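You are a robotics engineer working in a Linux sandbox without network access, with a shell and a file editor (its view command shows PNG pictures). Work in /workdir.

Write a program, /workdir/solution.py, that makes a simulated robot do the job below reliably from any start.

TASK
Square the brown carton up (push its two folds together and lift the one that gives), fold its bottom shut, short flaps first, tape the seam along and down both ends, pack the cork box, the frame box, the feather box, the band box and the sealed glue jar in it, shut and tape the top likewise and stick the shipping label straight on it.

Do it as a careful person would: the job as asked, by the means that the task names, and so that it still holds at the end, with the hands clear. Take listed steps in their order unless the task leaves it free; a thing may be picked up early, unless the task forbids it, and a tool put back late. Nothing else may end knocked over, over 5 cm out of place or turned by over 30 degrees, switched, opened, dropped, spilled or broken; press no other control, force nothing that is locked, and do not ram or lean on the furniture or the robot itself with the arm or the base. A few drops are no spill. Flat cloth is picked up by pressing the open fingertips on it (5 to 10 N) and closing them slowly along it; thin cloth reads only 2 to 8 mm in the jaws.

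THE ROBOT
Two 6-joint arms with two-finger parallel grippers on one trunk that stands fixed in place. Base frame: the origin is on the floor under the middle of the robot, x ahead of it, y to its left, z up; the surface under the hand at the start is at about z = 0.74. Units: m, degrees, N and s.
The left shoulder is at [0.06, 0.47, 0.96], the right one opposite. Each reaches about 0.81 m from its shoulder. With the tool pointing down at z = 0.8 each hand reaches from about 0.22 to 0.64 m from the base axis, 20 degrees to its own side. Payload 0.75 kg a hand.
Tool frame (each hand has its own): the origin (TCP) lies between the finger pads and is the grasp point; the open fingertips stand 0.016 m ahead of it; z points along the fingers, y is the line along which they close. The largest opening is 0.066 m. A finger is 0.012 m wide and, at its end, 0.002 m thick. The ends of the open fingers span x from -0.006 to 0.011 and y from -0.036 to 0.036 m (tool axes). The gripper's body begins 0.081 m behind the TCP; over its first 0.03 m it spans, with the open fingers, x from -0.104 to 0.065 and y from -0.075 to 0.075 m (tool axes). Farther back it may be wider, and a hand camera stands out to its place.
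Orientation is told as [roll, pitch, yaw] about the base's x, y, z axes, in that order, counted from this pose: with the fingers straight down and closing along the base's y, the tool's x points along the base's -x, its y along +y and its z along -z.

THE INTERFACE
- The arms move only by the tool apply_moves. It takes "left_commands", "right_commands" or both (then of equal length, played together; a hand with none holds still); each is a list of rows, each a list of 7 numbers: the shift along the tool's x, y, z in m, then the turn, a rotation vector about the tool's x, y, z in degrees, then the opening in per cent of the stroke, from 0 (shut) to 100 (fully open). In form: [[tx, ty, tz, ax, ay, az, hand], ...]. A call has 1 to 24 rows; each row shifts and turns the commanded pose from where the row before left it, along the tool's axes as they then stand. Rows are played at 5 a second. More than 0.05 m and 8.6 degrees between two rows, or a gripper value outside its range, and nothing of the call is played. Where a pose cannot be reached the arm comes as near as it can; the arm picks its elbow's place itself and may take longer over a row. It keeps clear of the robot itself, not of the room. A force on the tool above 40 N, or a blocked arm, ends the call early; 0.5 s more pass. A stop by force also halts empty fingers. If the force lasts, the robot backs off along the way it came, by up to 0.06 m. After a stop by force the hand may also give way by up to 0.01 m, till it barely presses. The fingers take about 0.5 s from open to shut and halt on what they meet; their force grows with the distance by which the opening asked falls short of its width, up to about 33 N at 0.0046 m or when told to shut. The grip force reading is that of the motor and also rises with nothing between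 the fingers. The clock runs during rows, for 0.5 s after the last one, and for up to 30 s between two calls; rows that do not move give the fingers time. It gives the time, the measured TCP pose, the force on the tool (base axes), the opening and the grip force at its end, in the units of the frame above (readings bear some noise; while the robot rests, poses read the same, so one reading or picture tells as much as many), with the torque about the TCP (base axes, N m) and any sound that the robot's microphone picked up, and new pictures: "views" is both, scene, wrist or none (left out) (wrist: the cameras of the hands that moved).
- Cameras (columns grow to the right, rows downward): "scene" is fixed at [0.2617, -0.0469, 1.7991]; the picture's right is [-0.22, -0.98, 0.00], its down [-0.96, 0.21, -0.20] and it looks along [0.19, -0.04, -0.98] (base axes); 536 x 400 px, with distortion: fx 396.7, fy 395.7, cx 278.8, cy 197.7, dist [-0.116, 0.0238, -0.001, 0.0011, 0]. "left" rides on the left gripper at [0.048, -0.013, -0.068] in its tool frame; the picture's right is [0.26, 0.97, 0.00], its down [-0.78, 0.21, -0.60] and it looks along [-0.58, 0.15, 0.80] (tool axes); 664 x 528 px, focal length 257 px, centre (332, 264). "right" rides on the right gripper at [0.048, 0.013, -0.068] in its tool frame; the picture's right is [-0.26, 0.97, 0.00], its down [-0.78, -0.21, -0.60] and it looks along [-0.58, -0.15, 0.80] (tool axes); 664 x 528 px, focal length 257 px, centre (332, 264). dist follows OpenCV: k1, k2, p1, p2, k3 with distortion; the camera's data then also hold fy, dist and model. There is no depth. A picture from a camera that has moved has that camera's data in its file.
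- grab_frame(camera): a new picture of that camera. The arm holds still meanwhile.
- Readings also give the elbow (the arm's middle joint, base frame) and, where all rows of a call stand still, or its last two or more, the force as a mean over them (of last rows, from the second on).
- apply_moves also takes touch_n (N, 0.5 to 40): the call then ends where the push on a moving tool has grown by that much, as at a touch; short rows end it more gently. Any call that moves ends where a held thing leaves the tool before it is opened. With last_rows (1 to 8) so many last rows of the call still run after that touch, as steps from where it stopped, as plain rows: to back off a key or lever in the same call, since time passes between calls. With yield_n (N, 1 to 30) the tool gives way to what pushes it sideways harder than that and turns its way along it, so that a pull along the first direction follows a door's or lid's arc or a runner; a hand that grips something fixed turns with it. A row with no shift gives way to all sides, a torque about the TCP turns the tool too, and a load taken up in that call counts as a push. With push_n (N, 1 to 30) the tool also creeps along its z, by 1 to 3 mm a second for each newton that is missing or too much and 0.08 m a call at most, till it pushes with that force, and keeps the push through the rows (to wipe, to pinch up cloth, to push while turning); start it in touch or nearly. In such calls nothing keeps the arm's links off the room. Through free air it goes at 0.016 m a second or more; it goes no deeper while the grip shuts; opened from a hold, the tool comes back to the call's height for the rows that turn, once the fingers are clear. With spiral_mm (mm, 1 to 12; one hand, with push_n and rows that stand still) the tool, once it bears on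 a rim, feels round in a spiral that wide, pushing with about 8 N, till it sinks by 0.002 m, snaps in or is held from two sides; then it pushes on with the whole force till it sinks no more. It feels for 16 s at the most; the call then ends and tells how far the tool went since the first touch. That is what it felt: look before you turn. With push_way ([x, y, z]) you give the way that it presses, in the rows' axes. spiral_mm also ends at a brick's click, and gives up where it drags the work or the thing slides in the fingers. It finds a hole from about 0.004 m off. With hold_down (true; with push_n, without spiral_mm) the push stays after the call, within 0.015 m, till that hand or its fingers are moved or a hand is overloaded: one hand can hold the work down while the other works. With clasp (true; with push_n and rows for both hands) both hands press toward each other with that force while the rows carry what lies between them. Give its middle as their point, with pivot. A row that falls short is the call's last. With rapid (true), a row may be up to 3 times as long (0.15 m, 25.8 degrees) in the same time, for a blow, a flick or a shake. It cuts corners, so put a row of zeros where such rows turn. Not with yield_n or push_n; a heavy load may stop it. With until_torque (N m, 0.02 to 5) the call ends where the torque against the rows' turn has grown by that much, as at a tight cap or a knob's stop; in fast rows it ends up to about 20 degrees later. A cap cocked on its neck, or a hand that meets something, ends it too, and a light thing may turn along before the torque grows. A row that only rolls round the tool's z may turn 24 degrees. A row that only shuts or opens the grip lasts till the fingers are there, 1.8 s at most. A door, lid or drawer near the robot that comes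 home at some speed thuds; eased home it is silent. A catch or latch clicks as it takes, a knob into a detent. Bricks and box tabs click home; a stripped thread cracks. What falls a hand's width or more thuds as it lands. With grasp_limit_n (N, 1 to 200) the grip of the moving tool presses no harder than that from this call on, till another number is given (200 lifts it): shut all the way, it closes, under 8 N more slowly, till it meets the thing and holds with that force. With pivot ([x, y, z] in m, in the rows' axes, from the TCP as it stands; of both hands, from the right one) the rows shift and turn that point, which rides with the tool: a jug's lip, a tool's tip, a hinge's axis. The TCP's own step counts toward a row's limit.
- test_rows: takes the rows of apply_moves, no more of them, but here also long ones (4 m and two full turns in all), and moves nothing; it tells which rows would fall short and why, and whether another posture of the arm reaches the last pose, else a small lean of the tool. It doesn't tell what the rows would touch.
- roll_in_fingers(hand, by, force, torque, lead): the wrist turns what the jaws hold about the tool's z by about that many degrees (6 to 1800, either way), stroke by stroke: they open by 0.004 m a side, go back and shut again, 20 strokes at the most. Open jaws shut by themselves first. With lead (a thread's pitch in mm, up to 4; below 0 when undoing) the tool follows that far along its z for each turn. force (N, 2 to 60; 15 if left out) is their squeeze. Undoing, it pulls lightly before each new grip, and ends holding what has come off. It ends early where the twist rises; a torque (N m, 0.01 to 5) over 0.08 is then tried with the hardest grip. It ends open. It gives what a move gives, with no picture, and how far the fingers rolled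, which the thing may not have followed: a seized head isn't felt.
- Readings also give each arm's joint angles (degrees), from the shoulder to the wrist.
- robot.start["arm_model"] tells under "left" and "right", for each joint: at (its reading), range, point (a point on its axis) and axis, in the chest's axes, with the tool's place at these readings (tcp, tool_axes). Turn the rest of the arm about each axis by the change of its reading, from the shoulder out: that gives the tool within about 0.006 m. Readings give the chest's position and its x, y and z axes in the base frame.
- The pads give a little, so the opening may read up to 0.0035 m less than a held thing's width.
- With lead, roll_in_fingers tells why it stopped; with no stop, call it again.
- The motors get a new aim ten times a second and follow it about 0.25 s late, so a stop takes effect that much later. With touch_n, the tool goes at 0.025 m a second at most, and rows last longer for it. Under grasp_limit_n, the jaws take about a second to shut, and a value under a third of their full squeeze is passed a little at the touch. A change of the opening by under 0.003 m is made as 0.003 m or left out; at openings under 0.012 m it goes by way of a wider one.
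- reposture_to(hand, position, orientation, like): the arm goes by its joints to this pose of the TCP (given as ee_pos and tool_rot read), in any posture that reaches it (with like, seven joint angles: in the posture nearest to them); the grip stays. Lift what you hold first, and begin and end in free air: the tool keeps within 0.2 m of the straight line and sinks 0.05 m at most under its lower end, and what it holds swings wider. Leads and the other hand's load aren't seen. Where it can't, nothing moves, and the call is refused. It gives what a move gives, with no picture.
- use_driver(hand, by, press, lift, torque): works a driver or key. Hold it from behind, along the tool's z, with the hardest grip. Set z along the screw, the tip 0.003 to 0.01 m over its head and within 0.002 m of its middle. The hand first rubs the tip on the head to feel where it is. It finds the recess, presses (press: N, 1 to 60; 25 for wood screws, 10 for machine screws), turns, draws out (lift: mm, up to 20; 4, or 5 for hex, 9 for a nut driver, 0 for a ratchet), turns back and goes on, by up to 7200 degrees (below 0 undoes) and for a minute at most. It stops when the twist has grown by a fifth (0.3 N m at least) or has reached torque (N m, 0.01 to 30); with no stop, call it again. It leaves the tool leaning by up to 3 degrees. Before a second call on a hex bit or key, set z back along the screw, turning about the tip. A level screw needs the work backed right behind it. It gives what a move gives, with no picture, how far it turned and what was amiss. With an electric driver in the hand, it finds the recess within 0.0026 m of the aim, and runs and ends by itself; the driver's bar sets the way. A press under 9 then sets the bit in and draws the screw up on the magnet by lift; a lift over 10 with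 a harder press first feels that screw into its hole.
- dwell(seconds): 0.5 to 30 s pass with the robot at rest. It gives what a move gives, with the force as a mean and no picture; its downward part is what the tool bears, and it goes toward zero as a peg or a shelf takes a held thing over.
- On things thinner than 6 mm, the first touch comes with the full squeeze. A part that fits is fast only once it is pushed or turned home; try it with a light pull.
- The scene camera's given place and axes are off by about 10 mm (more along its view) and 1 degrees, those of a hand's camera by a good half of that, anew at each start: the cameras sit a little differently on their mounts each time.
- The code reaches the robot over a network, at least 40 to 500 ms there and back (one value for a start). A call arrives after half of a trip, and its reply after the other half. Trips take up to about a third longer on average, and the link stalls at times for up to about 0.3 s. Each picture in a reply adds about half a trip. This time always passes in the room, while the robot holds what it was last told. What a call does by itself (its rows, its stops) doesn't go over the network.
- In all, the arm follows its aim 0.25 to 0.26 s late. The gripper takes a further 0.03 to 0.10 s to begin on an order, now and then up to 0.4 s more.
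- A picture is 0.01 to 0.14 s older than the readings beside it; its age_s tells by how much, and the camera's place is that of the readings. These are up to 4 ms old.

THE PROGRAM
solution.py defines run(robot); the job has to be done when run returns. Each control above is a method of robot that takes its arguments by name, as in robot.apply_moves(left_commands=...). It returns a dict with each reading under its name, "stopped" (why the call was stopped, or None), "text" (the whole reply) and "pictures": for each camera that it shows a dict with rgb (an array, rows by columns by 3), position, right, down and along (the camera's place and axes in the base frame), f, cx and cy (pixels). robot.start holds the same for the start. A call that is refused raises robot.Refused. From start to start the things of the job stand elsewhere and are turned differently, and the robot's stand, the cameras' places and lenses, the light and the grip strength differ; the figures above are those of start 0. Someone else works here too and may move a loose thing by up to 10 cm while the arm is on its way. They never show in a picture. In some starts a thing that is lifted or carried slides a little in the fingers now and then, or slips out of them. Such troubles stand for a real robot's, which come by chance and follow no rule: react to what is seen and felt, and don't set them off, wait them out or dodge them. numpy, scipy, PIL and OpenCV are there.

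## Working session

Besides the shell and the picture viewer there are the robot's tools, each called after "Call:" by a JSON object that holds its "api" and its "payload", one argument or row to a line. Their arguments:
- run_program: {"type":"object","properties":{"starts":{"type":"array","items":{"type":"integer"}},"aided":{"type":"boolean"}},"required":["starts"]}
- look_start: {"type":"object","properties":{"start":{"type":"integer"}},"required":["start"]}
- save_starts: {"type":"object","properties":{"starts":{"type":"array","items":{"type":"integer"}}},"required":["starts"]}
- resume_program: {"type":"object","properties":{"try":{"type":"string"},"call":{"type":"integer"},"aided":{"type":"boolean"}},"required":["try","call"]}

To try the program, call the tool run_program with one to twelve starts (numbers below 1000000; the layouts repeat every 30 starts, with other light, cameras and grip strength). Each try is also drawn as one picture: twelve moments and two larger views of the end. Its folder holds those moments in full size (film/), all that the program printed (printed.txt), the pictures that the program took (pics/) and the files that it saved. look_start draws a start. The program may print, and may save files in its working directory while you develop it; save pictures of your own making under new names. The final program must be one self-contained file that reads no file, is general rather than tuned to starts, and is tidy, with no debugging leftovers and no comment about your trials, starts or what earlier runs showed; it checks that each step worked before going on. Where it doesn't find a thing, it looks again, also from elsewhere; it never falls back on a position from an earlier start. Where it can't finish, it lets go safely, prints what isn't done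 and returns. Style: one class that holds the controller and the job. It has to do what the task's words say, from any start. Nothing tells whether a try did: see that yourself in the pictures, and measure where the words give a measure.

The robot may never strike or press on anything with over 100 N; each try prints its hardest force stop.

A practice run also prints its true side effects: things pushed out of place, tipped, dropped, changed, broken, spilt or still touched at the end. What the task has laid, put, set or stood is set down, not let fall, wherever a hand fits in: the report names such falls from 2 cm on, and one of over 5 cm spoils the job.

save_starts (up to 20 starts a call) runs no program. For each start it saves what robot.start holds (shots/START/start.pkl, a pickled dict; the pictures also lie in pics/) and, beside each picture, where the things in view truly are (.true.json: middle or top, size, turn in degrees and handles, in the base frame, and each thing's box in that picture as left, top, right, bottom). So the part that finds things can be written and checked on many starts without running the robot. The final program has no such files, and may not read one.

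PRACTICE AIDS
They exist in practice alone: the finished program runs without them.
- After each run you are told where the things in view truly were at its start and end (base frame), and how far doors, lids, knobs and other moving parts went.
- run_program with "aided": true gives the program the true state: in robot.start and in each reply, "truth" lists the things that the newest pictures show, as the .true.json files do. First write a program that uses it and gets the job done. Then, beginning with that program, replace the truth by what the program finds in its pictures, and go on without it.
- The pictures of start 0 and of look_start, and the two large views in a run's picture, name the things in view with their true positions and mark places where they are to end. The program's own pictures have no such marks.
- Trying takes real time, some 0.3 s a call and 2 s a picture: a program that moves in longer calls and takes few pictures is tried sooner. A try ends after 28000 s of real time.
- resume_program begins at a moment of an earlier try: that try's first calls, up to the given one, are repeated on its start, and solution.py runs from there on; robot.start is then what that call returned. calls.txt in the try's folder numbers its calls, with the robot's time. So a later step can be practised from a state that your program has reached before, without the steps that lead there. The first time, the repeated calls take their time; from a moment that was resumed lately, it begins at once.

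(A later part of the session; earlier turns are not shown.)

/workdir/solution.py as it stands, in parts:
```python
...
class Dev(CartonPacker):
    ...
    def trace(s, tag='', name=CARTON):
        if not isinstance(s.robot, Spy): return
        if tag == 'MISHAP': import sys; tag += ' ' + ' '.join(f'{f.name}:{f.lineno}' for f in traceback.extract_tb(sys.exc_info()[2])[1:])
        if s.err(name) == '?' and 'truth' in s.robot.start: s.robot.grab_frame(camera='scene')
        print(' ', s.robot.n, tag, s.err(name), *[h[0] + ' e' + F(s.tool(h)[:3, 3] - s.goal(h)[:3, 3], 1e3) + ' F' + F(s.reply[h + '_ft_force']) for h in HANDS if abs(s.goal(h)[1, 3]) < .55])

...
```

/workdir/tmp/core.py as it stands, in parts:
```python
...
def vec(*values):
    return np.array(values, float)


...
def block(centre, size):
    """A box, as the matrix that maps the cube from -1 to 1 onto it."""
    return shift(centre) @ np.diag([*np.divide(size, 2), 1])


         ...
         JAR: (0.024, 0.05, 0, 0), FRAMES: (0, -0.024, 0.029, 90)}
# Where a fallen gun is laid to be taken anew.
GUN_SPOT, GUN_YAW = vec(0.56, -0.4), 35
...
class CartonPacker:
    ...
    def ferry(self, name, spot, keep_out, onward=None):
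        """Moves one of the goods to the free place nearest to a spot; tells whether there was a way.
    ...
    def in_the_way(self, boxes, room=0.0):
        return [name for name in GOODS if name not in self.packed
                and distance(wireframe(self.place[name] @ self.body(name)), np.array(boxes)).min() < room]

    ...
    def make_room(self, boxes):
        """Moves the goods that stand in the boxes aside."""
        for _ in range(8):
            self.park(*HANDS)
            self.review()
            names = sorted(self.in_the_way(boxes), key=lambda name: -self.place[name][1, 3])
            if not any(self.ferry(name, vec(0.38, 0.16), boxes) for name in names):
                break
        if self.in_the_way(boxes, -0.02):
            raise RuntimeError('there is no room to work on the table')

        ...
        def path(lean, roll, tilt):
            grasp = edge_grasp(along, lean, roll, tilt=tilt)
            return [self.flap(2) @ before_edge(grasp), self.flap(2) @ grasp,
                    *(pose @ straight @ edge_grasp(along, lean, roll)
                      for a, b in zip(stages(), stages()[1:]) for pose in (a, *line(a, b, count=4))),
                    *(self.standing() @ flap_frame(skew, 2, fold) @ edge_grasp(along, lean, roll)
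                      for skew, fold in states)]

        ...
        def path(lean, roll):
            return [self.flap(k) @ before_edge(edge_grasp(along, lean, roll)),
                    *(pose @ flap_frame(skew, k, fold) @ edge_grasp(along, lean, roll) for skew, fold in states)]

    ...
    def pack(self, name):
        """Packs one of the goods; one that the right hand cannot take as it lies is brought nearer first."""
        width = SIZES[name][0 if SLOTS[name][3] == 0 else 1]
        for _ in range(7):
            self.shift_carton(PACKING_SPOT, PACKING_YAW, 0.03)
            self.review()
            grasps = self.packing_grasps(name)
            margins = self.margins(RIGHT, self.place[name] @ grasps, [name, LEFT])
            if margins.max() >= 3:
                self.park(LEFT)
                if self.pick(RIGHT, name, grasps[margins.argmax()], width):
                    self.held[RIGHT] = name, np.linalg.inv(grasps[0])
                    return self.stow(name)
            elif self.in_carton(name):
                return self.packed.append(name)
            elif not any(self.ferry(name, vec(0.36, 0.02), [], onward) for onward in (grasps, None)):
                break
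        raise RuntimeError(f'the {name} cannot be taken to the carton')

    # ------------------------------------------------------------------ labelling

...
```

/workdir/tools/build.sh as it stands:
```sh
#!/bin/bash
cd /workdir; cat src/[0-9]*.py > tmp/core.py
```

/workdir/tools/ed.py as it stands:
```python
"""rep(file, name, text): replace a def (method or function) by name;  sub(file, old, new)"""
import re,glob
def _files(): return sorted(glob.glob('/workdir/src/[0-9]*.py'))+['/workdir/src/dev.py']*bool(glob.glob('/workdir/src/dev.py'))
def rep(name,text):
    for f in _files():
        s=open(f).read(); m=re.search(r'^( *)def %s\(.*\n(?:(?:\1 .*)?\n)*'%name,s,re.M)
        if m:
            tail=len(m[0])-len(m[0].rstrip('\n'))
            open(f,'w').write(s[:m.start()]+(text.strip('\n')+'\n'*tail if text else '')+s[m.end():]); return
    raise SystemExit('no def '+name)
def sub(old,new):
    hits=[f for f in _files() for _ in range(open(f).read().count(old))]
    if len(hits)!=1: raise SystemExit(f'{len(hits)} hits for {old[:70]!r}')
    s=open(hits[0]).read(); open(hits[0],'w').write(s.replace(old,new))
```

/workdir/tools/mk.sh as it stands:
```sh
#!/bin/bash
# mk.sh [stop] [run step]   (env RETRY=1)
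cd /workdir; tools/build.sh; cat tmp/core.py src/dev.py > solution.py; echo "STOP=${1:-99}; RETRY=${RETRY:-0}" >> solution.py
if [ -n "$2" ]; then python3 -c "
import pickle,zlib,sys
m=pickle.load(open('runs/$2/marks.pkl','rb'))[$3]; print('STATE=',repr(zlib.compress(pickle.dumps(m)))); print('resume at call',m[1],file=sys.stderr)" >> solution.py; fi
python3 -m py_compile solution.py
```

```bash
cd /workdir && cat src/70_setup.py
```

```text
    # ------------------------------------------------------------------ squaring the carton up

    def pin_pose(self, flat, hold, height=0.0, inward=0.0):
        """The left hand's shut fingertips on the strip of the lower layer that the upper one leaves bare."""
        spot = apply(flat, (-0.055, 0, SHORT_HINGE + FLAP - inward))
        spot[2] = self.table + BOARD + height
        return tip_at(spot, turn(Z, bearing(-flat[:3, 2])) @ pointing(*hold), vec(0.005, -0.002, 0))

    def lift_pose(self, flat, hold, angle, radius=0.14):
        """The right hand's lower fingertip under the fold that gives, with the walls opened by an angle."""
        along, (slope, swing, side) = flat[:3, 0], hold
        hinge = apply(flat, (0.03, 0, 0.085)) * (1, 1, 0) + (self.table + BOARD) * Z
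        spot = hinge + radius * (cos(angle) * along + sin(angle) * Z) + 0.005 * (sin(angle) * along - cos(angle) * Z)
        attitude = pointing(bearing(-along) + swing, max(35, slope - 0.8 * angle), 90 * side)
        return tip_at(spot, attitude, -side * STROKE / 2 * Y)

    def cramped(self, flats):
        """By how much the flat carton lacks room, on its way through poses or when it opens in the last one."""
        gaps = [distance(wireframe(self.place[name] @ self.body(name)), np.array(flats) @ SHEET).min() * weight
                for name, weight in ((GUN, 0.5), (FEEDER, 2), (LABEL, 0.5))]
        overhang = self.edges[0] - 0.01 - apply(flats[-1], (0, 0, LONG_HINGE + FLAP))[0]
        return np.maximum([overhang, *np.negative(gaps)], 0).sum()

    def plan_squaring(self):
        """A place for the flat carton where both hands can open it, the next stop on the way and the room needed."""
        here, plans = self.place[CARTON], []
        staying = [wireframe(self.place[name] @ self.body(name)) for name in GOODS
                   if name not in self.in_the_way(self.work_room())]
        for x, y, yaw in itertools.product(np.arange(0.43, 0.52, 0.01), np.arange(-0.22, -0.05, 0.02),
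                                           range(-125, -79, 5)):
            flat = shift((x, y, here[2, 3])) @ turn(Z, yaw) @ shift(WIDTH / 2 * X) @ turn(X, 90)
            hold = next((hold for hold in PIN_HOLDS if self.pin_margin(flat, hold) > 7), None)
            step, part = between(here, flat), line(here, flat, 1, 30)[0]
            for stop in (part, shift(flat[:3, 3] - part[:3, 3]) @ part) if hold else ():
                way = [*line(here, stop, count=3), *line(stop, flat, count=3)]
                room = np.array([*way @ SHEET, *self.hand_room(self.pin_pose(flat, hold), 0)])
                moved = sum(distance(points, room).min() < 0.003 for points in staying)
                cost = 60 * norm(step[:3]) + 0.1 * norm(step[3:]) + 5 * moved
                plans.append((cost + 500 * self.cramped(way) + 1000 * self.cramped([flat]), flat, stop, room))
        for _, flat, stop, room in sorted(plans, key=first):
            if self.squaring_grips(flat, list(GOODS))[0] > 6:
                return flat, stop, room
        raise RuntimeError('there is no place to open the carton')

    def pin_margin(self, flat, hold):
        """How well the left hand reaches the strip, with the lower aim of its push clear of the robot's stand."""
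        q, spheres = self.posture(LEFT, self.pin_pose(flat, hold), 1), hand_spheres(0)
        aim = raised(forward(LEFT, q - self.offset[LEFT])[0], -0.035)
        room = distance(apply(aim, spheres[:, :3]), STAND)[:, 0] - spheres[:, 3]
        return min(self.leeway(LEFT, q), 1000 * room.min() + 3)

    def squaring_grips(self, flat, skip=()):
        """The margin with which the hands can open the carton where it lies, and how each is best held."""
        skip = (CARTON, *HANDS, *skip)
        pin = max(PIN_HOLDS, key=lambda hold: min(self.pin_margin(flat, hold), 7))
        _, left = self.choose(LEFT, [[self.pin_pose(flat, pin, 0, inward) for inward in (-0.005, 0.008)]], 0, 0, skip)
        holds = list(itertools.product((50, 60, 70), (0, -15, 15), (1, -1)))
        stages = (4, 0.165), (2, 0.14), (12, 0.14), (25, 0.14), (25, 0.18), (50, 0.165), (110, 0.165)
        lifts = [[self.lift_pose(flat, hold, *stage) for stage in stages] for hold in holds]
        j, right = self.choose(RIGHT, lifts, 0.1 * np.abs(holds).sum(1), STROKE, skip, enough=10)
        return min(left, right, self.pin_margin(flat, pin)), pin, holds[j]

    def slide_flat(self, target):
        """Slides the flat carton toward a pose under the right hand's fingertips; small circles let it turn."""
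        def hold(pose, azimuth):
            return tip_at(apply(pose, (-0.01, 0.005, 0)), pointing(bearing(pose[:3, 0]) + azimuth, 86))

        azimuth, = self.best(RIGHT, zip(range(0, 360, 30)),
                             lambda azimuth: [hold(self.place[CARTON], azimuth), hold(target, azimuth)],
                             lambda azimuth: 0.02 * abs(azimuth - 120), opening=STROKE)
        self.move(RIGHT, raised(hold(self.place[CARTON], azimuth), 0.05), STROKE)
        if self.see(CARTON, ('scene', RIGHT)) > 0.02:
            return
        twist = wrap(bearing(target[:3, 0]) - bearing(self.place[CARTON][:3, 0]))
        start, end = hold(self.place[CARTON], azimuth), hold(target, azimuth + np.clip(0.6 * twist, -12, 12))
        self.touch(RIGHT, start, -Z)
        self.press(RIGHT, -10 * Z)
        circles = round(abs(twist) / 8)
        path = line(start, end, count=max(16 * circles, len(line(start, end, 0.006))))
        angles = np.linspace(0, 360 * circles, len(path) + 1)[1:]
        path = np.array([shift(0.008 * min(1, angle / 120, (angles[-1] - angle) / 120) * heading(angle)) @ pose
                         for angle, pose in zip(angles, path)])
        self.play({RIGHT: path}, {RIGHT: 5 * unit(np.diff(path[:, :3, 3], axis=0, prepend=[start[:3, 3]])) - 10 * Z})
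        self.press(RIGHT, 0 * Z)
        self.go_by(RIGHT, 0.06 * Z)
        self.place[CARTON] = target
        self.see(CARTON, ('scene', RIGHT))

    def touch(self, hand, target, way):
        """Brings a hand up to a surface, the last part slowly and along `way`."""
        self.go(hand, shift(-0.016 * way) @ target, 0.015)
        self.trim(hand)
        self.go(hand, target, 0.004)

    def open_carton(self):
        """Pushes the right fold toward the left one and lifts it, while the left hand holds the lower layer."""
        self.see(CARTON, ('scene',))
        heights = itertools.cycle((0.003, 0.0045, 0.0015))
        for _ in range(15):
            if self.bends[0] > 25:
                return
            target, stop, room = self.plan_squaring()
            self.make_room([*room, *self.work_room()])
            here = self.place[CARTON]
            if (norm(between(here, target)[:3]) > 0.03 or self.squaring_grips(here)[0] < 3
                    or self.cramped([here]) > self.cramped([target]) + 0.012):
                self.slide_flat(stop)
            else:
                self.lift_fold(next(heights))
        raise RuntimeError('the carton does not open')

    def opened(self, flat, angle):
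        """Notes that the walls have opened by an angle over a front wall that has stayed put."""
        self.place[CARTON] = flat @ shift(WIDTH / 2 * (heading(angle) - heading(2)))
        self.bends[0] = angle

    def lift_fold(self, height):
        """One try at opening the flat carton, with the left fingers coming in at a height."""
        def hover():
            grips = self.squaring_grips(self.place[CARTON])
            self.move(RIGHT, raised(self.lift_pose(self.place[CARTON], grips[2], 4, 0.165), 0.06), STROKE)
            return grips

        _, pin, _ = hover()
        self.move(LEFT, self.pin_pose(self.place[CARTON], pin, 0.065, -0.006), 0)
        if self.see(CARTON) > 0.01:
            return
        flat = self.place[CARTON]
        self.touch(LEFT, self.pin_pose(flat, pin, height + 0.003, -0.008), -Z)
        self.go(LEFT, self.pin_pose(flat, pin, height + 0.002, -0.006), 0.001)
        self.trim(LEFT)
        self.go(LEFT, self.pin_pose(flat, pin, height, 0.002), 0.002)
        self.trace('in')
        self.go(LEFT, self.pin_pose(flat, pin, 0, 0.008), 0.0008, force=-16 * Z)
        self.see(CARTON)
        flat, (_, _, hold) = self.place[CARTON], hover()
        self.touch(RIGHT, self.lift_pose(flat, hold, 2, 0.158), -Z)
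        self.trace('z%.1f' % (1e3 * (apply(self.tool(RIGHT), (.004, -hold[2] * .035, .016))[2] - self.table)))
        self.go(RIGHT, self.lift_pose(flat, hold, 2.3), 0.003)
        self.trace('z%.1f' % (1e3 * (apply(self.tool(RIGHT), (.004, -hold[2] * .035, .016))[2] - self.table)))
        self.play({RIGHT: [self.lift_pose(flat, hold, angle) for angle in np.arange(3, 46, 2)]})
        self.opened(flat, 42)
        share = self.fit(CARTON, self.look('scene', LEFT), self.place[CARTON], (0.01, 0.01, 0, 0, 0, 4, 0.3))[0]
        self.trace('lift %.2f' % share)
        if share < 0.7:
            self.press(LEFT, 0 * Z)
            self.go(LEFT, self.pin_pose(flat, pin, 0.005, -0.008), 0.004)
            self.play({RIGHT: [self.lift_pose(flat, hold, angle) for angle in np.arange(43, 3, -2.5)]})
            self.go(RIGHT, self.lift_pose(flat, hold, 4, 0.17), 0.01)
            self.opened(flat, 2)
        else:
            arc = [self.lift_pose(flat, hold, angle, 0.148 - angle / 4000) for angle in np.arange(48, 106, 3)]
            self.play({RIGHT: arc})
            self.wait(10)
            self.trace('top')
            self.play({RIGHT: arc[::-1]})
            self.go(RIGHT, self.lift_pose(flat, hold, 25, 0.19), 0.01)
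            self.press(LEFT, 0 * Z)
            self.go_by(LEFT, 0.012 * Z, 0.004)
            self.opened(flat, 54)
        self.go(LEFT, self.pin_pose(flat, pin, 0.065, -0.008), 0.015)
        self.go(LEFT, self.pin_pose(flat, pin, 0.1, -0.03), 0.015)
        self.park(LEFT)
        self.see(CARTON, ('scene', RIGHT), LYING)

    def work_room(self):
        """The space in which the carton is stood up, shut and turned over, and the space that it then walls off."""
        return [shift((*WORK_SPOT, self.table)) @ box for box in (
            turn(Z, WORK_YAW) @ block((0, 0, 0), (0.33, 0.22, 0.2)), block((0.02, -0.02, 0), (0.28, 0.29, 0.2)),
            block((0.25, -0.07, 0), (0.2, 0.34, 0.2)))]
```

```bash
cd /workdir && python3 - <<'E'
import sys; sys.path.insert(0,'tools')
from ed import *
sub("""for onward in (grasps, None)):
                break
""","""for onward in (grasps, None)):
                around = [block(self.place[name][:3, 3], (0.26, 0.26, 0.1))]
                if not any(self.ferry(other, SIDING, around) for other in self.in_the_way(around) if other != name):
                    break
""")
sub("self.ferry(name, vec(0.36, 0.02), [], onward)","self.ferry(name, HANDOVER, [], onward)")
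sub("self.ferry(name, vec(0.38, 0.16), boxes)","self.ferry(name, SIDING, boxes)")
sub("""# Where a fallen gun is laid""","""# Where goods are put to be out of the way, and where the left hand leaves them for the right one.
SIDING, HANDOVER = vec(0.38, 0.16), vec(0.36, 0.02)
# Where a fallen gun is laid""")
E
cat > tools/final.sh <<'E'
#!/bin/bash
# the clean program: the sources without their traces
cd /workdir; tools/build.sh; grep -v '^ *self\.trace(' tmp/core.py > solution.py; python3 -m py_compile solution.py && grep -c trace solution.py; wc -l solution.py
E
chmod +x tools/final.sh; tools/final.sh; python3 -m pyflakes solution.py 2>&1 | head; RETRY=1 tools/mk.sh
```

```text
0
2374 solution.py
python3.13: No module named pyflakes
```

Call:
{"api": "run_program", "payload": {
  "starts": [62,38,39,40,41,46,53,54,31,42],
  "aided": true
}}

```text
start 62: the program ran to its end; ended at 2079 s after 883 calls; force stops 0; side effects: none; picture: runs/111_start62/film.png
truly, at the start (base frame, m): brown carton middle [0.426, -0.225, 0.742], turned -80.0 degrees; cork box middle [0.315, -0.019, 0.753], turned 105.0 degrees; brown carton inside top [0.382, -0.233, 0.819], turned -80.0 degrees; frame box middle [0.448, 0.025, 0.76], turned -137.0 degrees; feather box middle [0.309, 0.166, 0.755], turned 13.0 degrees; band box middle [0.439, 0.146, 0.754], turned 162.0 degrees; sealed glue jar middle [0.653, 0.133, 0.759], turned 17.0 degrees; shipping label middle [0.591, -0.012, 0.815], turned -72.0 degrees; brown carton back wall middle [0.453, -0.373, 0.751], turned to 178.0 degrees (shut 90.0, open 0.0); brown carton back top flap middle [0.54, -0.357, 0.751], turned to 0.0 degrees (shut 90.0, open 0.0); brown carton back bottom flap middle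 [0.366, -0.389, 0.751], turned to 0.0 degrees (shut 90.0, open 0.0); brown carton left wall middle [0.42, -0.196, 0.748], turned to 2.0 degrees (shut 90.0, open 0.0); brown carton front top flap middle [0.513, -0.209, 0.742], turned to -0.0 degrees (shut 90.0, open 0.0); brown carton left top flap middle [0.504, -0.18, 0.748], turned to 0.0 degrees (shut 90.0, open 0.0); brown carton front bottom flap middle [0.338, -0.241, 0.742], turned to -0.0 degrees (shut 90.0, open 0.0); brown carton left bottom flap middle [0.337, -0.211, 0.748], turned to 0.0 degrees (shut 90.0, open 0.0)
truly, at the end (base frame, m): brown carton middle [0.43, -0.067, 0.792], turned -39.0 degrees; shipping label middle [0.405, -0.105, 0.845], turned -129.0 degrees; glued skirt middle [0.355, -0.808, 0.781], turned 90.0 degrees; glued skirt middle [0.445, -0.808, 0.781], turned 90.0 degrees; red tape gun middle [0.537, -0.551, 0.769], turned 12.0 degrees; glued skirt middle [0.4, -0.892, 0.781], turned 90.0 degrees; glued skirt middle [0.535, -0.808, 0.781], turned 90.0 degrees; glued skirt middle [0.49, -0.892, 0.781], turned 90.0 degrees
truly, parts that move: brown carton back wall turns from 90 (shut) to 0 (open) degrees: 178 at the start, 45 to 178 on the way, 92 at the end; brown carton back top flap turns from 90 (shut) to 0 (open) degrees: 0 at the start, -57 to 90.4 on the way, 90.2 at the end; brown carton back bottom flap turns from 90 (shut) to 0 (open) degrees: 0 at the start, -27.9 to 90.5 on the way, 90 at the end; brown carton left wall turns from 90 (shut) to 0 (open) degrees: 2 at the start, 2 to 135 on the way, 88 at the end; brown carton front top flap turns from 90 (shut) to 0 (open) degrees: -0 at the start, -51.2 to 90.4 on the way, 90.4 at the end; brown carton left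 top flap turns from 90 (shut) to 0 (open) degrees: 0 at the start, 0 to 152.5 on the way, 91.9 at the end; brown carton front bottom flap turns from 90 (shut) to 0 (open) degrees: -0 at the start, -27.4 to 90.4 on the way, 90 at the end; brown carton left bottom flap turns from 90 (shut) to 0 (open) degrees: 0 at the start, -0.2 to 152.5 on the way, 89.7 at the end

start 38: the program ran to its end; ended at 2095 s after 853 calls; force stops 0; side effects: none; picture: runs/111_start38/film.png
truly, at the start (base frame, m): brown carton middle [0.417, -0.24, 0.742], turned -67.0 degrees; cork box middle [0.369, -0.015, 0.753], turned 101.0 degrees; brown carton inside top [0.376, -0.257, 0.819], turned -67.0 degrees; frame box middle [0.411, 0.13, 0.76], turned 70.0 degrees; feather box middle [0.309, 0.122, 0.755], turned -169.0 degrees; band box middle [0.617, 0.25, 0.754], turned 72.0 degrees; sealed glue jar middle [0.46, 0.252, 0.759], turned 4.0 degrees; shipping label middle [0.527, 0.105, 0.815], turned -124.0 degrees; brown carton left bottom flap middle [0.327, -0.245, 0.748], turned to 0.0 degrees (shut 90.0, open 0.0); brown carton left wall middle [0.406, -0.212, 0.748], turned to 2.0 degrees (shut 90.0, open 0.0); brown carton front bottom flap middle [0.335, -0.274, 0.742], turned to -0.0 degrees (shut 90.0, open 0.0); brown carton left top flap middle [0.484, -0.179, 0.748], turned to 0.0 degrees (shut 90.0, open 0.0); brown carton front top flap middle [0.499, -0.206, 0.742], turned to -0.0 degrees (shut 90.0, open 0.0); brown carton back bottom flap middle [0.393, -0.412, 0.751], turned to 0.0 degrees (shut 90.0, open 0.0); brown carton back wall middle [0.475, -0.378, 0.751], turned to 178.0 degrees (shut 90.0, open 0.0); brown carton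 back top flap middle [0.557, -0.344, 0.751], turned to 0.0 degrees (shut 90.0, open 0.0)
truly, at the end (base frame, m): brown carton middle [0.422, -0.075, 0.792], turned -41.0 degrees; shipping label middle [0.395, -0.112, 0.845], turned -132.0 degrees; glued skirt middle [0.355, -0.758, 0.781], turned 90.0 degrees; glued skirt middle [0.445, -0.758, 0.781], turned 90.0 degrees; red tape gun middle [0.506, -0.576, 0.769], turned -4.0 degrees; glued skirt middle [0.4, -0.842, 0.781], turned 90.0 degrees; glued skirt middle [0.535, -0.758, 0.781], turned 90.0 degrees; glued skirt middle [0.49, -0.842, 0.781], turned 90.0 degrees; blank cork middle [0.335, -0.934, 0.757], turned -90.0 degrees
truly, parts that move: brown carton left bottom flap turns from 90 (shut) to 0 (open) degrees: 0 at the start, 0 to 157.7 on the way, 89.7 at the end; brown carton left wall turns from 90 (shut) to 0 (open) degrees: 2 at the start, 2 to 135 on the way, 87.6 at the end; brown carton front bottom flap turns from 90 (shut) to 0 (open) degrees: -0 at the start, -26.1 to 90.5 on the way, 90.2 at the end; brown carton left top flap turns from 90 (shut) to 0 (open) degrees: 0 at the start, 0 to 149.3 on the way, 90.1 at the end; brown carton front top flap turns from 90 (shut) to 0 (open) degrees: -0 at the start, -53.4 to 90.4 on the way, 90.3 at the end; brown carton back bottom flap turns from 90 (shut) to 0 (open) degrees: 0 at the start, -28 to 90.5 on the way, 90.1 at the end; brown carton back wall turns from 90 (shut) to 0 (open) degrees: 178 at the start, 45 to 178 on the way, 92.4 at the end; brown carton back top flap turns from 90 (shut) to 0 (open) degrees: 0 at the start, -57.9 to 90.4 on the way, 90.2 at the end

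start 39: the program ran to its end; ended at 2085 s after 839 calls; force stops 1, the hardest at 43 N; side effects: none; picture: runs/111_start39/film.png
truly, at the start (base frame, m): cork box middle [0.332, 0.066, 0.753], turned -11.0 degrees; brown carton inside top [0.476, -0.149, 0.818], turned -83.0 degrees; frame box middle [0.541, 0.135, 0.76], turned 88.0 degrees; feather box middle [0.338, 0.176, 0.755], turned -6.0 degrees; band box middle [0.551, 0.235, 0.754], turned 115.0 degrees; sealed glue jar middle [0.428, 0.019, 0.759], turned 1.0 degrees; shipping label middle [0.63, 0.068, 0.815], turned -98.0 degrees; brown carton front bottom flap middle [0.432, -0.155, 0.742], turned to 0.0 degrees (shut 90.0, open 0.0); brown carton left bottom flap middle [0.433, -0.124, 0.748], turned to 0.0 degrees (shut 90.0, open 0.0); brown carton back bottom flap middle [0.451, -0.304, 0.751], turned to 0.0 degrees (shut 90.0, open 0.0); brown carton left wall middle [0.517, -0.114, 0.748], turned to 2.0 degrees (shut 90.0, open 0.0); brown carton back wall middle [0.539, -0.293, 0.751], turned to 178.0 degrees (shut 90.0, open 0.0); brown carton left top flap middle [0.601, -0.104, 0.748], turned to 0.0 degrees (shut 90.0, open 0.0); brown carton front top flap middle [0.609, -0.133, 0.742], turned to 0.0 degrees (shut 90.0, open 0.0); brown carton back top flap middle [0.627, -0.282, 0.751], turned to 0.0 degrees (shut 90.0, open 0.0); red tape gun middle [0.462, -0.484, 0.769], turned 12.0 degrees
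truly, at the end (base frame, m): brown carton middle [0.433, -0.073, 0.792], turned -40.0 degrees; shipping label middle [0.404, -0.11, 0.845], turned -129.0 degrees; glued skirt middle [0.355, -0.758, 0.781], turned 90.0 degrees; glued skirt middle [0.445, -0.758, 0.781], turned 90.0 degrees; red tape gun middle [0.464, -0.487, 0.769], turned 11.0 degrees; glued skirt middle [0.4, -0.842, 0.781], turned 90.0 degrees; glued skirt middle [0.535, -0.758, 0.781], turned 90.0 degrees; glued skirt middle [0.49, -0.842, 0.781], turned 90.0 degrees; blank cork middle [0.335, -0.934, 0.757], turned -90.0 degrees
truly, parts that move: brown carton front bottom flap turns from 90 (shut) to 0 (open) degrees: 0 at the start, -27.9 to 90.5 on the way, 90 at the end; brown carton left bottom flap turns from 90 (shut) to 0 (open) degrees: 0 at the start, 0 to 152.2 on the way, 89.7 at the end; brown carton back bottom flap turns from 90 (shut) to 0 (open) degrees: 0 at the start, -26.5 to 90.4 on the way, 90 at the end; brown carton left wall turns from 90 (shut) to 0 (open) degrees: 2 at the start, 2 to 135 on the way, 88.7 at the end; brown carton back wall turns from 90 (shut) to 0 (open) degrees: 178 at the start, 45 to 178 on the way, 91.3 at the end; brown carton left top flap turns from 90 (shut) to 0 (open) degrees: 0 at the start, 0 to 150.8 on the way, 91.2 at the end; brown carton front top flap turns from 90 (shut) to 0 (open) degrees: 0 at the start, -50.8 to 90.5 on the way, 90.4 at the end; brown carton back top flap turns from 90 (shut) to 0 (open) degrees: 0 at the start, -54.8 to 90.4 on the way, 90.2 at the end

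start 40: the program ran to its end; ended at 1765 s after 776 calls; force stops 0; side effects: none; picture: runs/111_start40/film.png
truly, at the start (base frame, m): brown carton middle [0.416, -0.167, 0.742], turned -86.0 degrees; cork box middle [0.355, 0.126, 0.753], turned -147.0 degrees; brown carton inside top [0.372, -0.171, 0.819], turned -86.0 degrees; frame box middle [0.477, 0.074, 0.76], turned -26.0 degrees; feather box middle [0.342, 0.014, 0.755], turned -4.0 degrees; band box middle [0.461, 0.192, 0.754], turned 15.0 degrees; sealed glue jar middle [0.641, 0.237, 0.759], turned 19.0 degrees; shipping label middle [0.581, 0.022, 0.815], turned -89.0 degrees; brown carton left wall middle [0.414, -0.137, 0.748], turned to 2.0 degrees (shut 90.0, open 0.0); brown carton left bottom flap middle [0.329, -0.144, 0.748], turned to 0.0 degrees (shut 90.0, open 0.0); brown carton front bottom flap middle [0.328, -0.174, 0.742], turned to -0.0 degrees (shut 90.0, open 0.0); brown carton left top flap middle [0.499, -0.131, 0.748], turned to 0.0 degrees (shut 90.0, open 0.0); brown carton front top flap middle [0.505, -0.161, 0.742], turned to -0.0 degrees (shut 90.0, open 0.0); brown carton back wall middle [0.428, -0.317, 0.751], turned to 178.0 degrees (shut 90.0, open 0.0); brown carton back bottom flap middle [0.339, -0.324, 0.751], turned to 0.0 degrees (shut 90.0, open 0.0); brown carton back top flap middle [0.516, -0.31, 0.751], turned to 0.0 degrees (shut 90.0, open 0.0)
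truly, at the end (base frame, m): brown carton middle [0.434, -0.072, 0.792], turned -42.0 degrees; shipping label middle [0.405, -0.109, 0.845], turned -132.0 degrees; glued skirt middle [0.355, -0.758, 0.781], turned 90.0 degrees; glued skirt middle [0.445, -0.758, 0.781], turned 90.0 degrees; glued skirt middle [0.4, -0.842, 0.781], turned 90.0 degrees; glued skirt middle [0.535, -0.758, 0.781], turned 90.0 degrees; red tape gun middle [0.561, -0.605, 0.769], turned 11.0 degrees; glued skirt middle [0.49, -0.842, 0.781], turned 90.0 degrees; blank cork middle [0.335, -0.934, 0.757], turned -90.0 degrees
truly, parts that move: brown carton left wall turns from 90 (shut) to 0 (open) degrees: 2 at the start, 2 to 135 on the way, 87.8 at the end; brown carton left bottom flap turns from 90 (shut) to 0 (open) degrees: 0 at the start, -0.5 to 151.4 on the way, 89.7 at the end; brown carton front bottom flap turns from 90 (shut) to 0 (open) degrees: -0 at the start, -26.7 to 90.4 on the way, 90.1 at the end; brown carton left top flap turns from 90 (shut) to 0 (open) degrees: 0 at the start, 0 to 145.7 on the way, 90.1 at the end; brown carton front top flap turns from 90 (shut) to 0 (open) degrees: -0 at the start, -53.7 to 90.4 on the way, 90.4 at the end; brown carton back wall turns from 90 (shut) to 0 (open) degrees: 178 at the start, 45 to 178 on the way, 92.2 at the end; brown carton back bottom flap turns from 90 (shut) to 0 (open) degrees: 0 at the start, -23.4 to 90.3 on the way, 90 at the end; brown carton back top flap turns from 90 (shut) to 0 (open) degrees: 0 at the start, -56 to 90.3 on the way, 90.2 at the end

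start 41: the program ran to its end; ended at 798 s after 306 calls; force stops 0; side effects: none; picture: runs/111_start41/film.png
truly, at the start (base frame, m): brown carton middle [0.418, -0.068, 0.742], turned -90.0 degrees; cork box middle [0.434, 0.119, 0.753], turned -174.0 degrees; brown carton inside top [0.374, -0.068, 0.818], turned -90.0 degrees; frame box middle [0.458, 0.207, 0.76], turned 165.0 degrees; feather box middle [0.346, 0.287, 0.755], turned -107.0 degrees; band box middle [0.479, 0.324, 0.754], turned -73.0 degrees; sealed glue jar middle [0.613, 0.326, 0.759], turned 22.0 degrees; shipping label middle [0.621, 0.2, 0.815], turned -74.0 degrees; brown carton back wall middle [0.418, -0.218, 0.751], turned to 178.0 degrees (shut 90.0, open 0.0); brown carton left wall middle [0.418, -0.038, 0.748], turned to 2.0 degrees (shut 90.0, open 0.0); brown carton front bottom flap middle [0.329, -0.068, 0.742], turned to 0.0 degrees (shut 90.0, open 0.0); brown carton back bottom flap middle [0.329, -0.218, 0.751], turned to 0.0 degrees (shut 90.0, open 0.0); brown carton left bottom flap middle [0.333, -0.038, 0.748], turned to 0.0 degrees (shut 90.0, open 0.0); brown carton front top flap middle [0.507, -0.068, 0.742], turned to 0.0 degrees (shut 90.0, open 0.0); brown carton back top flap middle [0.507, -0.218, 0.751], turned to 0.0 degrees (shut 90.0, open 0.0); brown carton left top flap middle [0.503, -0.038, 0.748], turned to 0.0 degrees (shut 90.0, open 0.0)
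truly, at the end (base frame, m): brown carton middle [0.446, -0.076, 0.866], turned 143.0 degrees; cork box middle [0.434, 0.119, 0.753], turned -174.0 degrees; brown carton inside top [0.4, -0.138, 0.911], turned 143.0 degrees; frame box middle [0.458, 0.207, 0.76], turned 165.0 degrees; feather box middle [0.346, 0.287, 0.755], turned -107.0 degrees; band box middle [0.479, 0.324, 0.754], turned -73.0 degrees; sealed glue jar middle [0.613, 0.326, 0.759], turned 22.0 degrees; shipping label middle [0.621, 0.2, 0.815], turned -74.0 degrees; glued skirt middle [0.355, -0.658, 0.781], turned 90.0 degrees; glued skirt middle [0.445, -0.658, 0.781], turned 90.0 degrees; glued skirt middle [0.4, -0.742, 0.781], turned 90.0 degrees; glued skirt middle [0.49, -0.742, 0.781], turned 90.0 degrees; glued skirt middle [0.535, -0.658, 0.781], turned 90.0 degrees; blank cork middle [0.335, -0.834, 0.757], turned -90.0 degrees; blank cork middle [0.335, -0.882, 0.757], turned -90.0 degrees; red tape gun middle [0.479, -0.397, 0.769], turned 15.0 degrees
truly, parts that move: brown carton back wall turns from 90 (shut) to 0 (open) degrees: 178 at the start, 45 to 178 on the way, 92.2 at the end; brown carton left wall turns from 90 (shut) to 0 (open) degrees: 2 at the start, 2 to 135 on the way, 87.8 at the end; brown carton front bottom flap turns from 90 (shut) to 0 (open) degrees: 0 at the start, -26.1 to 90.3 on the way, 53.2 at the end; brown carton back bottom flap turns from 90 (shut) to 0 (open) degrees: 0 at the start, -25.5 to 90.3 on the way, 53.1 at the end; brown carton left bottom flap turns from 90 (shut) to 0 (open) degrees: 0 at the start, 0 to 151.4 on the way, 90.1 at the end; brown carton front top flap turns from 90 (shut) to 0 (open) degrees: 0 at the start,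 0 to 3.2 on the way, 1.1 at the end; brown carton back top flap turns from 90 (shut) to 0 (open) degrees: 0 at the start, 0 to 6.5 on the way, 1.4 at the end; brown carton left top flap turns from 90 (shut) to 0 (open) degrees: 0 at the start, 0 to 0 on the way, 0 at the end

start 46: the program ran to its end; ended at 1973 s after 825 calls; force stops 0; side effects: none; picture: runs/111_start46/film.png
truly, at the start (base frame, m): cork box middle [0.343, 0.097, 0.753], turned 100.0 degrees; brown carton inside top [0.358, -0.167, 0.819], turned -65.0 degrees; frame box middle [0.472, 0.141, 0.76], turned 45.0 degrees; feather box middle [0.322, 0.312, 0.755], turned 36.0 degrees; band box middle [0.371, 0.203, 0.754], turned 107.0 degrees; sealed glue jar middle [0.576, 0.349, 0.759], turned 58.0 degrees; shipping label middle [0.59, 0.176, 0.815], turned -97.0 degrees; brown carton left wall middle [0.385, -0.121, 0.748], turned to 2.0 degrees (shut 90.0, open 0.0); brown carton left bottom flap middle [0.309, -0.157, 0.748], turned to 0.0 degrees (shut 90.0, open 0.0); brown carton front bottom flap middle [0.318, -0.186, 0.742], turned to -0.0 degrees (shut 90.0, open 0.0); brown carton left top flap middle [0.462, -0.085, 0.748], turned to 0.0 degrees (shut 90.0, open 0.0); brown carton front top flap middle [0.479, -0.111, 0.742], turned to -0.0 degrees (shut 90.0, open 0.0); brown carton back wall middle [0.462, -0.284, 0.751], turned to 178.0 degrees (shut 90.0, open 0.0); brown carton back bottom flap middle [0.381, -0.322, 0.751], turned to 0.0 degrees (shut 90.0, open 0.0); brown carton back top flap middle [0.542, -0.246, 0.751], turned to 0.0 degrees (shut 90.0, open 0.0); red tape gun middle [0.475, -0.506, 0.769], turned -9.0 degrees
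truly, at the end (base frame, m): brown carton middle [0.432, -0.072, 0.792], turned -39.0 degrees; shipping label middle [0.406, -0.11, 0.845], turned -129.0 degrees; glued skirt middle [0.355, -0.658, 0.781], turned 90.0 degrees; glued skirt middle [0.445, -0.658, 0.781], turned 90.0 degrees; glued skirt middle [0.4, -0.742, 0.781], turned 90.0 degrees; red tape gun middle [0.478, -0.512, 0.769], turned -21.0 degrees; glued skirt middle [0.49, -0.742, 0.781], turned 90.0 degrees; glued skirt middle [0.535, -0.658, 0.781], turned 90.0 degrees; blank cork middle [0.335, -0.834, 0.757], turned -90.0 degrees; blank cork middle [0.335, -0.882, 0.757], turned -90.0 degrees
truly, parts that move: brown carton left wall turns from 90 (shut) to 0 (open) degrees: 2 at the start, 2 to 135 on the way, 89.3 at the end; brown carton left bottom flap turns from 90 (shut) to 0 (open) degrees: 0 at the start, -1.4 to 162.1 on the way, 89.7 at the end; brown carton front bottom flap turns from 90 (shut) to 0 (open) degrees: -0 at the start, -26.9 to 90.5 on the way, 90 at the end; brown carton left top flap turns from 90 (shut) to 0 (open) degrees: 0 at the start, 0 to 151.8 on the way, 91.9 at the end; brown carton front top flap turns from 90 (shut) to 0 (open) degrees: -0 at the start, -50.2 to 90.4 on the way, 90.4 at the end; brown carton back wall turns from 90 (shut) to 0 (open) degrees: 178 at the start, 45 to 178 on the way, 90.7 at the end; brown carton back bottom flap turns from 90 (shut) to 0 (open) degrees: 0 at the start, -19.7 to 90.4 on the way, 90 at the end; brown carton back top flap turns from 90 (shut) to 0 (open) degrees: 0 at the start, -54.2 to 90.4 on the way, 90.3 at the end

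start 53: the program ran to its end; ended at 1869 s after 797 calls; force stops 0; side effects: none; picture: runs/111_start53/film.png
truly, at the start (base frame, m): brown carton middle [0.46, -0.202, 0.742], turned -96.0 degrees; cork box middle [0.346, 0.025, 0.753], turned -28.0 degrees; brown carton inside top [0.416, -0.197, 0.819], turned -96.0 degrees; frame box middle [0.46, -0.027, 0.76], turned -159.0 degrees; feather box middle [0.337, 0.196, 0.755], turned -151.0 degrees; band box middle [0.45, 0.203, 0.754], turned -174.0 degrees; sealed glue jar middle [0.575, 0.231, 0.759], turned 60.0 degrees; shipping label middle [0.585, 0.02, 0.815], turned -90.0 degrees; brown carton left bottom flap middle [0.379, -0.163, 0.748], turned to 0.0 degrees (shut 90.0, open 0.0); brown carton front bottom flap middle [0.372, -0.192, 0.742], turned to -0.0 degrees (shut 90.0, open 0.0); brown carton left wall middle [0.464, -0.172, 0.748], turned to 2.0 degrees (shut 90.0, open 0.0); brown carton back bottom flap middle [0.356, -0.341, 0.751], turned to 0.0 degrees (shut 90.0, open 0.0); brown carton left top flap middle [0.548, -0.181, 0.748], turned to 0.0 degrees (shut 90.0, open 0.0); brown carton back wall middle [0.444, -0.351, 0.751], turned to 178.0 degrees (shut 90.0, open 0.0); brown carton front top flap middle [0.549, -0.212, 0.742], turned to -0.0 degrees (shut 90.0, open 0.0); brown carton back top flap middle [0.532, -0.361, 0.751], turned to 0.0 degrees (shut 90.0, open 0.0)
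truly, at the end (base frame, m): shipping label middle [0.405, -0.107, 0.845], turned -131.0 degrees; glued skirt middle [0.355, -0.808, 0.781], turned 90.0 degrees; red tape gun middle [0.472, -0.62, 0.769], turned 8.0 degrees; glued skirt middle [0.445, -0.808, 0.781], turned 90.0 degrees; glued skirt middle [0.4, -0.892, 0.781], turned 90.0 degrees; glued skirt middle [0.535, -0.808, 0.781], turned 90.0 degrees; glued skirt middle [0.49, -0.892, 0.781], turned 90.0 degrees
truly, parts that move: brown carton left bottom flap turns from 90 (shut) to 0 (open) degrees: 0 at the start, -0.4 to 152.5 on the way, 89.7 at the end; brown carton front bottom flap turns from 90 (shut) to 0 (open) degrees: -0 at the start, -28.2 to 90.4 on the way, 90.1 at the end; brown carton left wall turns from 90 (shut) to 0 (open) degrees: 2 at the start, 2 to 135 on the way, 88.1 at the end; brown carton back bottom flap turns from 90 (shut) to 0 (open) degrees: 0 at the start, -25.6 to 90.4 on the way, 90 at the end; brown carton left top flap turns from 90 (shut) to 0 (open) degrees: 0 at the start, 0 to 153.1 on the way, 92.5 at the end; brown carton back wall turns from 90 (shut) to 0 (open) degrees: 178 at the start, 45 to 178 on the way, 91.9 at the end; brown carton front top flap turns from 90 (shut) to 0 (open) degrees: -0 at the start, -54.4 to 90.4 on the way, 90.4 at the end; brown carton back top flap turns from 90 (shut) to 0 (open) degrees: 0 at the start, -55.4 to 90.4 on the way, 90.2 at the end

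start 54: the program ran to its end; ended at 2002 s after 786 calls; force stops 0; side effects: none; picture: runs/111_start54/film.png
truly, at the start (base frame, m): brown carton middle [0.447, -0.197, 0.742], turned -61.0 degrees; cork box middle [0.515, 0.242, 0.753], turned 98.0 degrees; brown carton inside top [0.408, -0.218, 0.819], turned -61.0 degrees; frame box middle [0.504, 0.079, 0.76], turned 116.0 degrees; feather box middle [0.321, 0.24, 0.755], turned -69.0 degrees; band box middle [0.617, -0.09, 0.754], turned 140.0 degrees; sealed glue jar middle [0.386, 0.127, 0.759], turned 74.0 degrees; shipping label middle [0.616, 0.062, 0.815], turned -100.0 degrees; brown carton left bottom flap middle [0.358, -0.212, 0.748], turned to 0.0 degrees (shut 90.0, open 0.0); brown carton front bottom flap middle [0.369, -0.24, 0.742], turned to -0.0 degrees (shut 90.0, open 0.0); brown carton left wall middle [0.432, -0.17, 0.748], turned to 2.0 degrees (shut 90.0, open 0.0); brown carton back bottom flap middle [0.442, -0.371, 0.751], turned to 0.0 degrees (shut 90.0, open 0.0); brown carton left top flap middle [0.507, -0.129, 0.748], turned to 0.0 degrees (shut 90.0, open 0.0); brown carton back wall middle [0.52, -0.328, 0.751], turned to 178.0 degrees (shut 90.0, open 0.0); brown carton front top flap middle [0.525, -0.153, 0.742], turned to -0.0 degrees (shut 90.0, open 0.0); brown carton back top flap middle [0.598, -0.285, 0.751], turned to 0.0 degrees (shut 90.0, open 0.0)
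truly, at the end (base frame, m): brown carton middle [0.442, -0.075, 0.792], turned -40.0 degrees; shipping label middle [0.416, -0.116, 0.845], turned -131.0 degrees; glued skirt middle [0.355, -0.758, 0.781], turned 90.0 degrees; glued skirt middle [0.445, -0.758, 0.781], turned 90.0 degrees; red tape gun middle [0.471, -0.604, 0.769], turned 18.0 degrees; glued skirt middle [0.4, -0.842, 0.781], turned 90.0 degrees; glued skirt middle [0.535, -0.758, 0.781], turned 90.0 degrees; glued skirt middle [0.49, -0.842, 0.781], turned 90.0 degrees; blank cork middle [0.335, -0.934, 0.757], turned -90.0 degrees
truly, parts that move: brown carton left bottom flap turns from 90 (shut) to 0 (open) degrees: 0 at the start, 0 to 153 on the way, 89.7 at the end; brown carton front bottom flap turns from 90 (shut) to 0 (open) degrees: -0 at the start, -25.3 to 90.4 on the way, 90 at the end; brown carton left wall turns from 90 (shut) to 0 (open) degrees: 2 at the start, 2 to 135 on the way, 87.8 at the end; brown carton back bottom flap turns from 90 (shut) to 0 (open) degrees: 0 at the start, -27.7 to 90.4 on the way, 89.9 at the end; brown carton left top flap turns from 90 (shut) to 0 (open) degrees: 0 at the start, 0 to 158 on the way, 94 at the end; brown carton back wall turns from 90 (shut) to 0 (open) degrees: 178 at the start, 45 to 178 on the way, 92.2 at the end; brown carton front top flap turns from 90 (shut) to 0 (open) degrees: -0 at the start, -53 to 90.5 on the way, 90.5 at the end; brown carton back top flap turns from 90 (shut) to 0 (open) degrees: 0 at the start, -55.8 to 90.4 on the way, 90.3 at the end

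start 31: the program ran to its end; ended at 2118 s after 889 calls; force stops 0; side effects: none; picture: runs/111_start31/film.png
truly, at the start (base frame, m): brown carton middle [0.366, -0.122, 0.742], turned -66.0 degrees; cork box middle [0.325, 0.057, 0.753], turned 11.0 degrees; brown carton inside top [0.326, -0.14, 0.819], turned -66.0 degrees; frame box middle [0.497, -0.009, 0.76], turned -84.0 degrees; feather box middle [0.337, 0.171, 0.755], turned -24.0 degrees; band box middle [0.548, 0.165, 0.754], turned 45.0 degrees; sealed glue jar middle [0.578, 0.259, 0.759], turned 69.0 degrees; shipping label middle [0.594, -0.06, 0.815], turned -71.0 degrees; brown carton left wall middle [0.354, -0.094, 0.748], turned to 2.0 degrees (shut 90.0, open 0.0); brown carton left top flap middle [0.432, -0.06, 0.748], turned to 0.0 degrees (shut 90.0, open 0.0); brown carton front top flap middle [0.448, -0.086, 0.742], turned to -0.0 degrees (shut 90.0, open 0.0); brown carton back wall middle [0.427, -0.259, 0.751], turned to 178.0 degrees (shut 90.0, open 0.0); brown carton left bottom flap middle [0.277, -0.129, 0.748], turned to 0.0 degrees (shut 90.0, open 0.0); brown carton front bottom flap middle [0.285, -0.158, 0.742], turned to -0.0 degrees (shut 90.0, open 0.0); brown carton back top flap middle [0.508, -0.223, 0.751], turned to 0.0 degrees (shut 90.0, open 0.0); brown carton back bottom flap middle [0.346, -0.295, 0.751], turned to 0.0 degrees (shut 90.0, open 0.0)
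truly, at the end (base frame, m): brown carton middle [0.415, -0.098, 0.792], turned -41.0 degrees; shipping label middle [0.387, -0.135, 0.845], turned -131.0 degrees; glued skirt middle [0.355, -0.758, 0.781], turned 90.0 degrees; red tape gun middle [0.483, -0.523, 0.769], turned 5.0 degrees; glued skirt middle [0.4, -0.842, 0.781], turned 90.0 degrees; glued skirt middle [0.535, -0.758, 0.781], turned 90.0 degrees; glued skirt middle [0.49, -0.842, 0.781], turned 90.0 degrees; blank cork middle [0.335, -0.934, 0.757], turned -90.0 degrees
truly, parts that move: brown carton left wall turns from 90 (shut) to 0 (open) degrees: 2 at the start, 2 to 135 on the way, 87.8 at the end; brown carton left top flap turns from 90 (shut) to 0 (open) degrees: 0 at the start, 0 to 146.1 on the way, 90.1 at the end; brown carton front top flap turns from 90 (shut) to 0 (open) degrees: -0 at the start, -53.1 to 90.4 on the way, 90.4 at the end; brown carton back wall turns from 90 (shut) to 0 (open) degrees: 178 at the start, 45 to 178 on the way, 92.2 at the end; brown carton left bottom flap turns from 90 (shut) to 0 (open) degrees: 0 at the start, 0 to 150.3 on the way, 89.7 at the end; brown carton front bottom flap turns from 90 (shut) to 0 (open) degrees: -0 at the start, -25.1 to 90.4 on the way, 90.1 at the end; brown carton back top flap turns from 90 (shut) to 0 (open) degrees: 0 at the start, -58 to 90.4 on the way, 90.2 at the end; brown carton back bottom flap turns from 90 (shut) to 0 (open) degrees: 0 at the start, -28.5 to 90.4 on the way, 90 at the end

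start 42: the program ran to its end; ended at 674 s after 251 calls; force stops 0; side effects: none; picture: runs/111_start42/film.png
truly, at the start (base frame, m): cork box middle [0.331, -0.028, 0.753], turned -124.0 degrees; brown carton inside top [0.472, -0.233, 0.819], turned -96.0 degrees; frame box middle [0.476, -0.012, 0.76], turned -116.0 degrees; feather box middle [0.335, 0.118, 0.755], turned -107.0 degrees; band box middle [0.479, 0.093, 0.754], turned 0.0 degrees; sealed glue jar middle [0.417, 0.189, 0.759], turned 98.0 degrees; shipping label middle [0.593, 0.008, 0.815], turned -96.0 degrees; brown carton left bottom flap middle [0.435, -0.199, 0.748], turned to 0.0 degrees (shut 90.0, open 0.0); brown carton front bottom flap middle [0.428, -0.228, 0.742], turned to -0.0 degrees (shut 90.0, open 0.0); brown carton back bottom flap middle [0.413, -0.377, 0.751], turned to 0.0 degrees (shut 90.0, open 0.0); brown carton left wall middle [0.52, -0.207, 0.748], turned to 2.0 degrees (shut 90.0, open 0.0); brown carton back wall middle [0.502, -0.386, 0.751], turned to 178.0 degrees (shut 90.0, open 0.0); label feeder middle [0.619, 0.005, 0.777], turned -96.0 degrees; brown carton left top flap middle [0.604, -0.216, 0.748], turned to 0.0 degrees (shut 90.0, open 0.0); brown carton front top flap middle [0.605, -0.246, 0.742], turned to -0.0 degrees (shut 90.0, open 0.0); brown carton back top flap middle [0.59, -0.395, 0.751], turned to 0.0 degrees (shut 90.0, open 0.0)
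truly, at the end (base frame, m): brown carton middle [0.446, -0.086, 0.866], turned 167.0 degrees; cork box middle [0.515, 0.178, 0.753], turned 0.0 degrees; brown carton inside top [0.429, -0.161, 0.911], turned 167.0 degrees; frame box middle [0.311, 0.217, 0.76], turned -1.0 degrees; feather box middle [0.335, 0.118, 0.755], turned -107.0 degrees; band box middle [0.479, 0.093, 0.754], turned 0.0 degrees; sealed glue jar middle [0.417, 0.189, 0.759], turned 98.0 degrees; shipping label middle [0.593, 0.008, 0.815], turned -96.0 degrees; glued skirt middle [0.355, -0.808, 0.781], turned 90.0 degrees; glued skirt middle [0.445, -0.808, 0.781], turned 90.0 degrees; red tape gun middle [0.519, -0.632, 0.769], turned 15.0 degrees; glued skirt middle [0.4, -0.892, 0.781], turned 90.0 degrees; glued skirt middle [0.535, -0.808, 0.781], turned 90.0 degrees; brown carton back bottom flap middle [0.339, -0.196, 0.955], turned to -1.3 degrees (shut 90.0, open 0.0); glued skirt middle [0.49, -0.892, 0.781], turned 90.0 degrees; brown carton back wall middle [0.339, -0.196, 0.866], turned to 122.6 degrees (shut 90.0, open 0.0)
truly, parts that move: brown carton left bottom flap turns from 90 (shut) to 0 (open) degrees: 0 at the start, 0 to 0.6 on the way, 0.6 at the end; brown carton front bottom flap turns from 90 (shut) to 0 (open) degrees: -0 at the start, -0.5 to -0 on the way, -0 at the end; brown carton back bottom flap turns from 90 (shut) to 0 (open) degrees: 0 at the start, -5.1 to 0.8 on the way, -1.3 at the end; brown carton left wall turns from 90 (shut) to 0 (open) degrees: 2 at the start, 2 to 60.8 on the way, 57.4 at the end; brown carton back wall turns from 90 (shut) to 0 (open) degrees: 178 at the start, 77.4 to 178 on the way, 122.6 at the end; brown carton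 left top flap turns from 90 (shut) to 0 (open) degrees: 0 at the start, -1.3 to 0 on the way, -1.3 at the end; brown carton front top flap turns from 90 (shut) to 0 (open) degrees: -0 at the start, -0.1 to 1.4 on the way, -0.1 at the end; brown carton back top flap turns from 90 (shut) to 0 (open) degrees: 0 at the start, 0 to 1.4 on the way, 1.4 at the end
```

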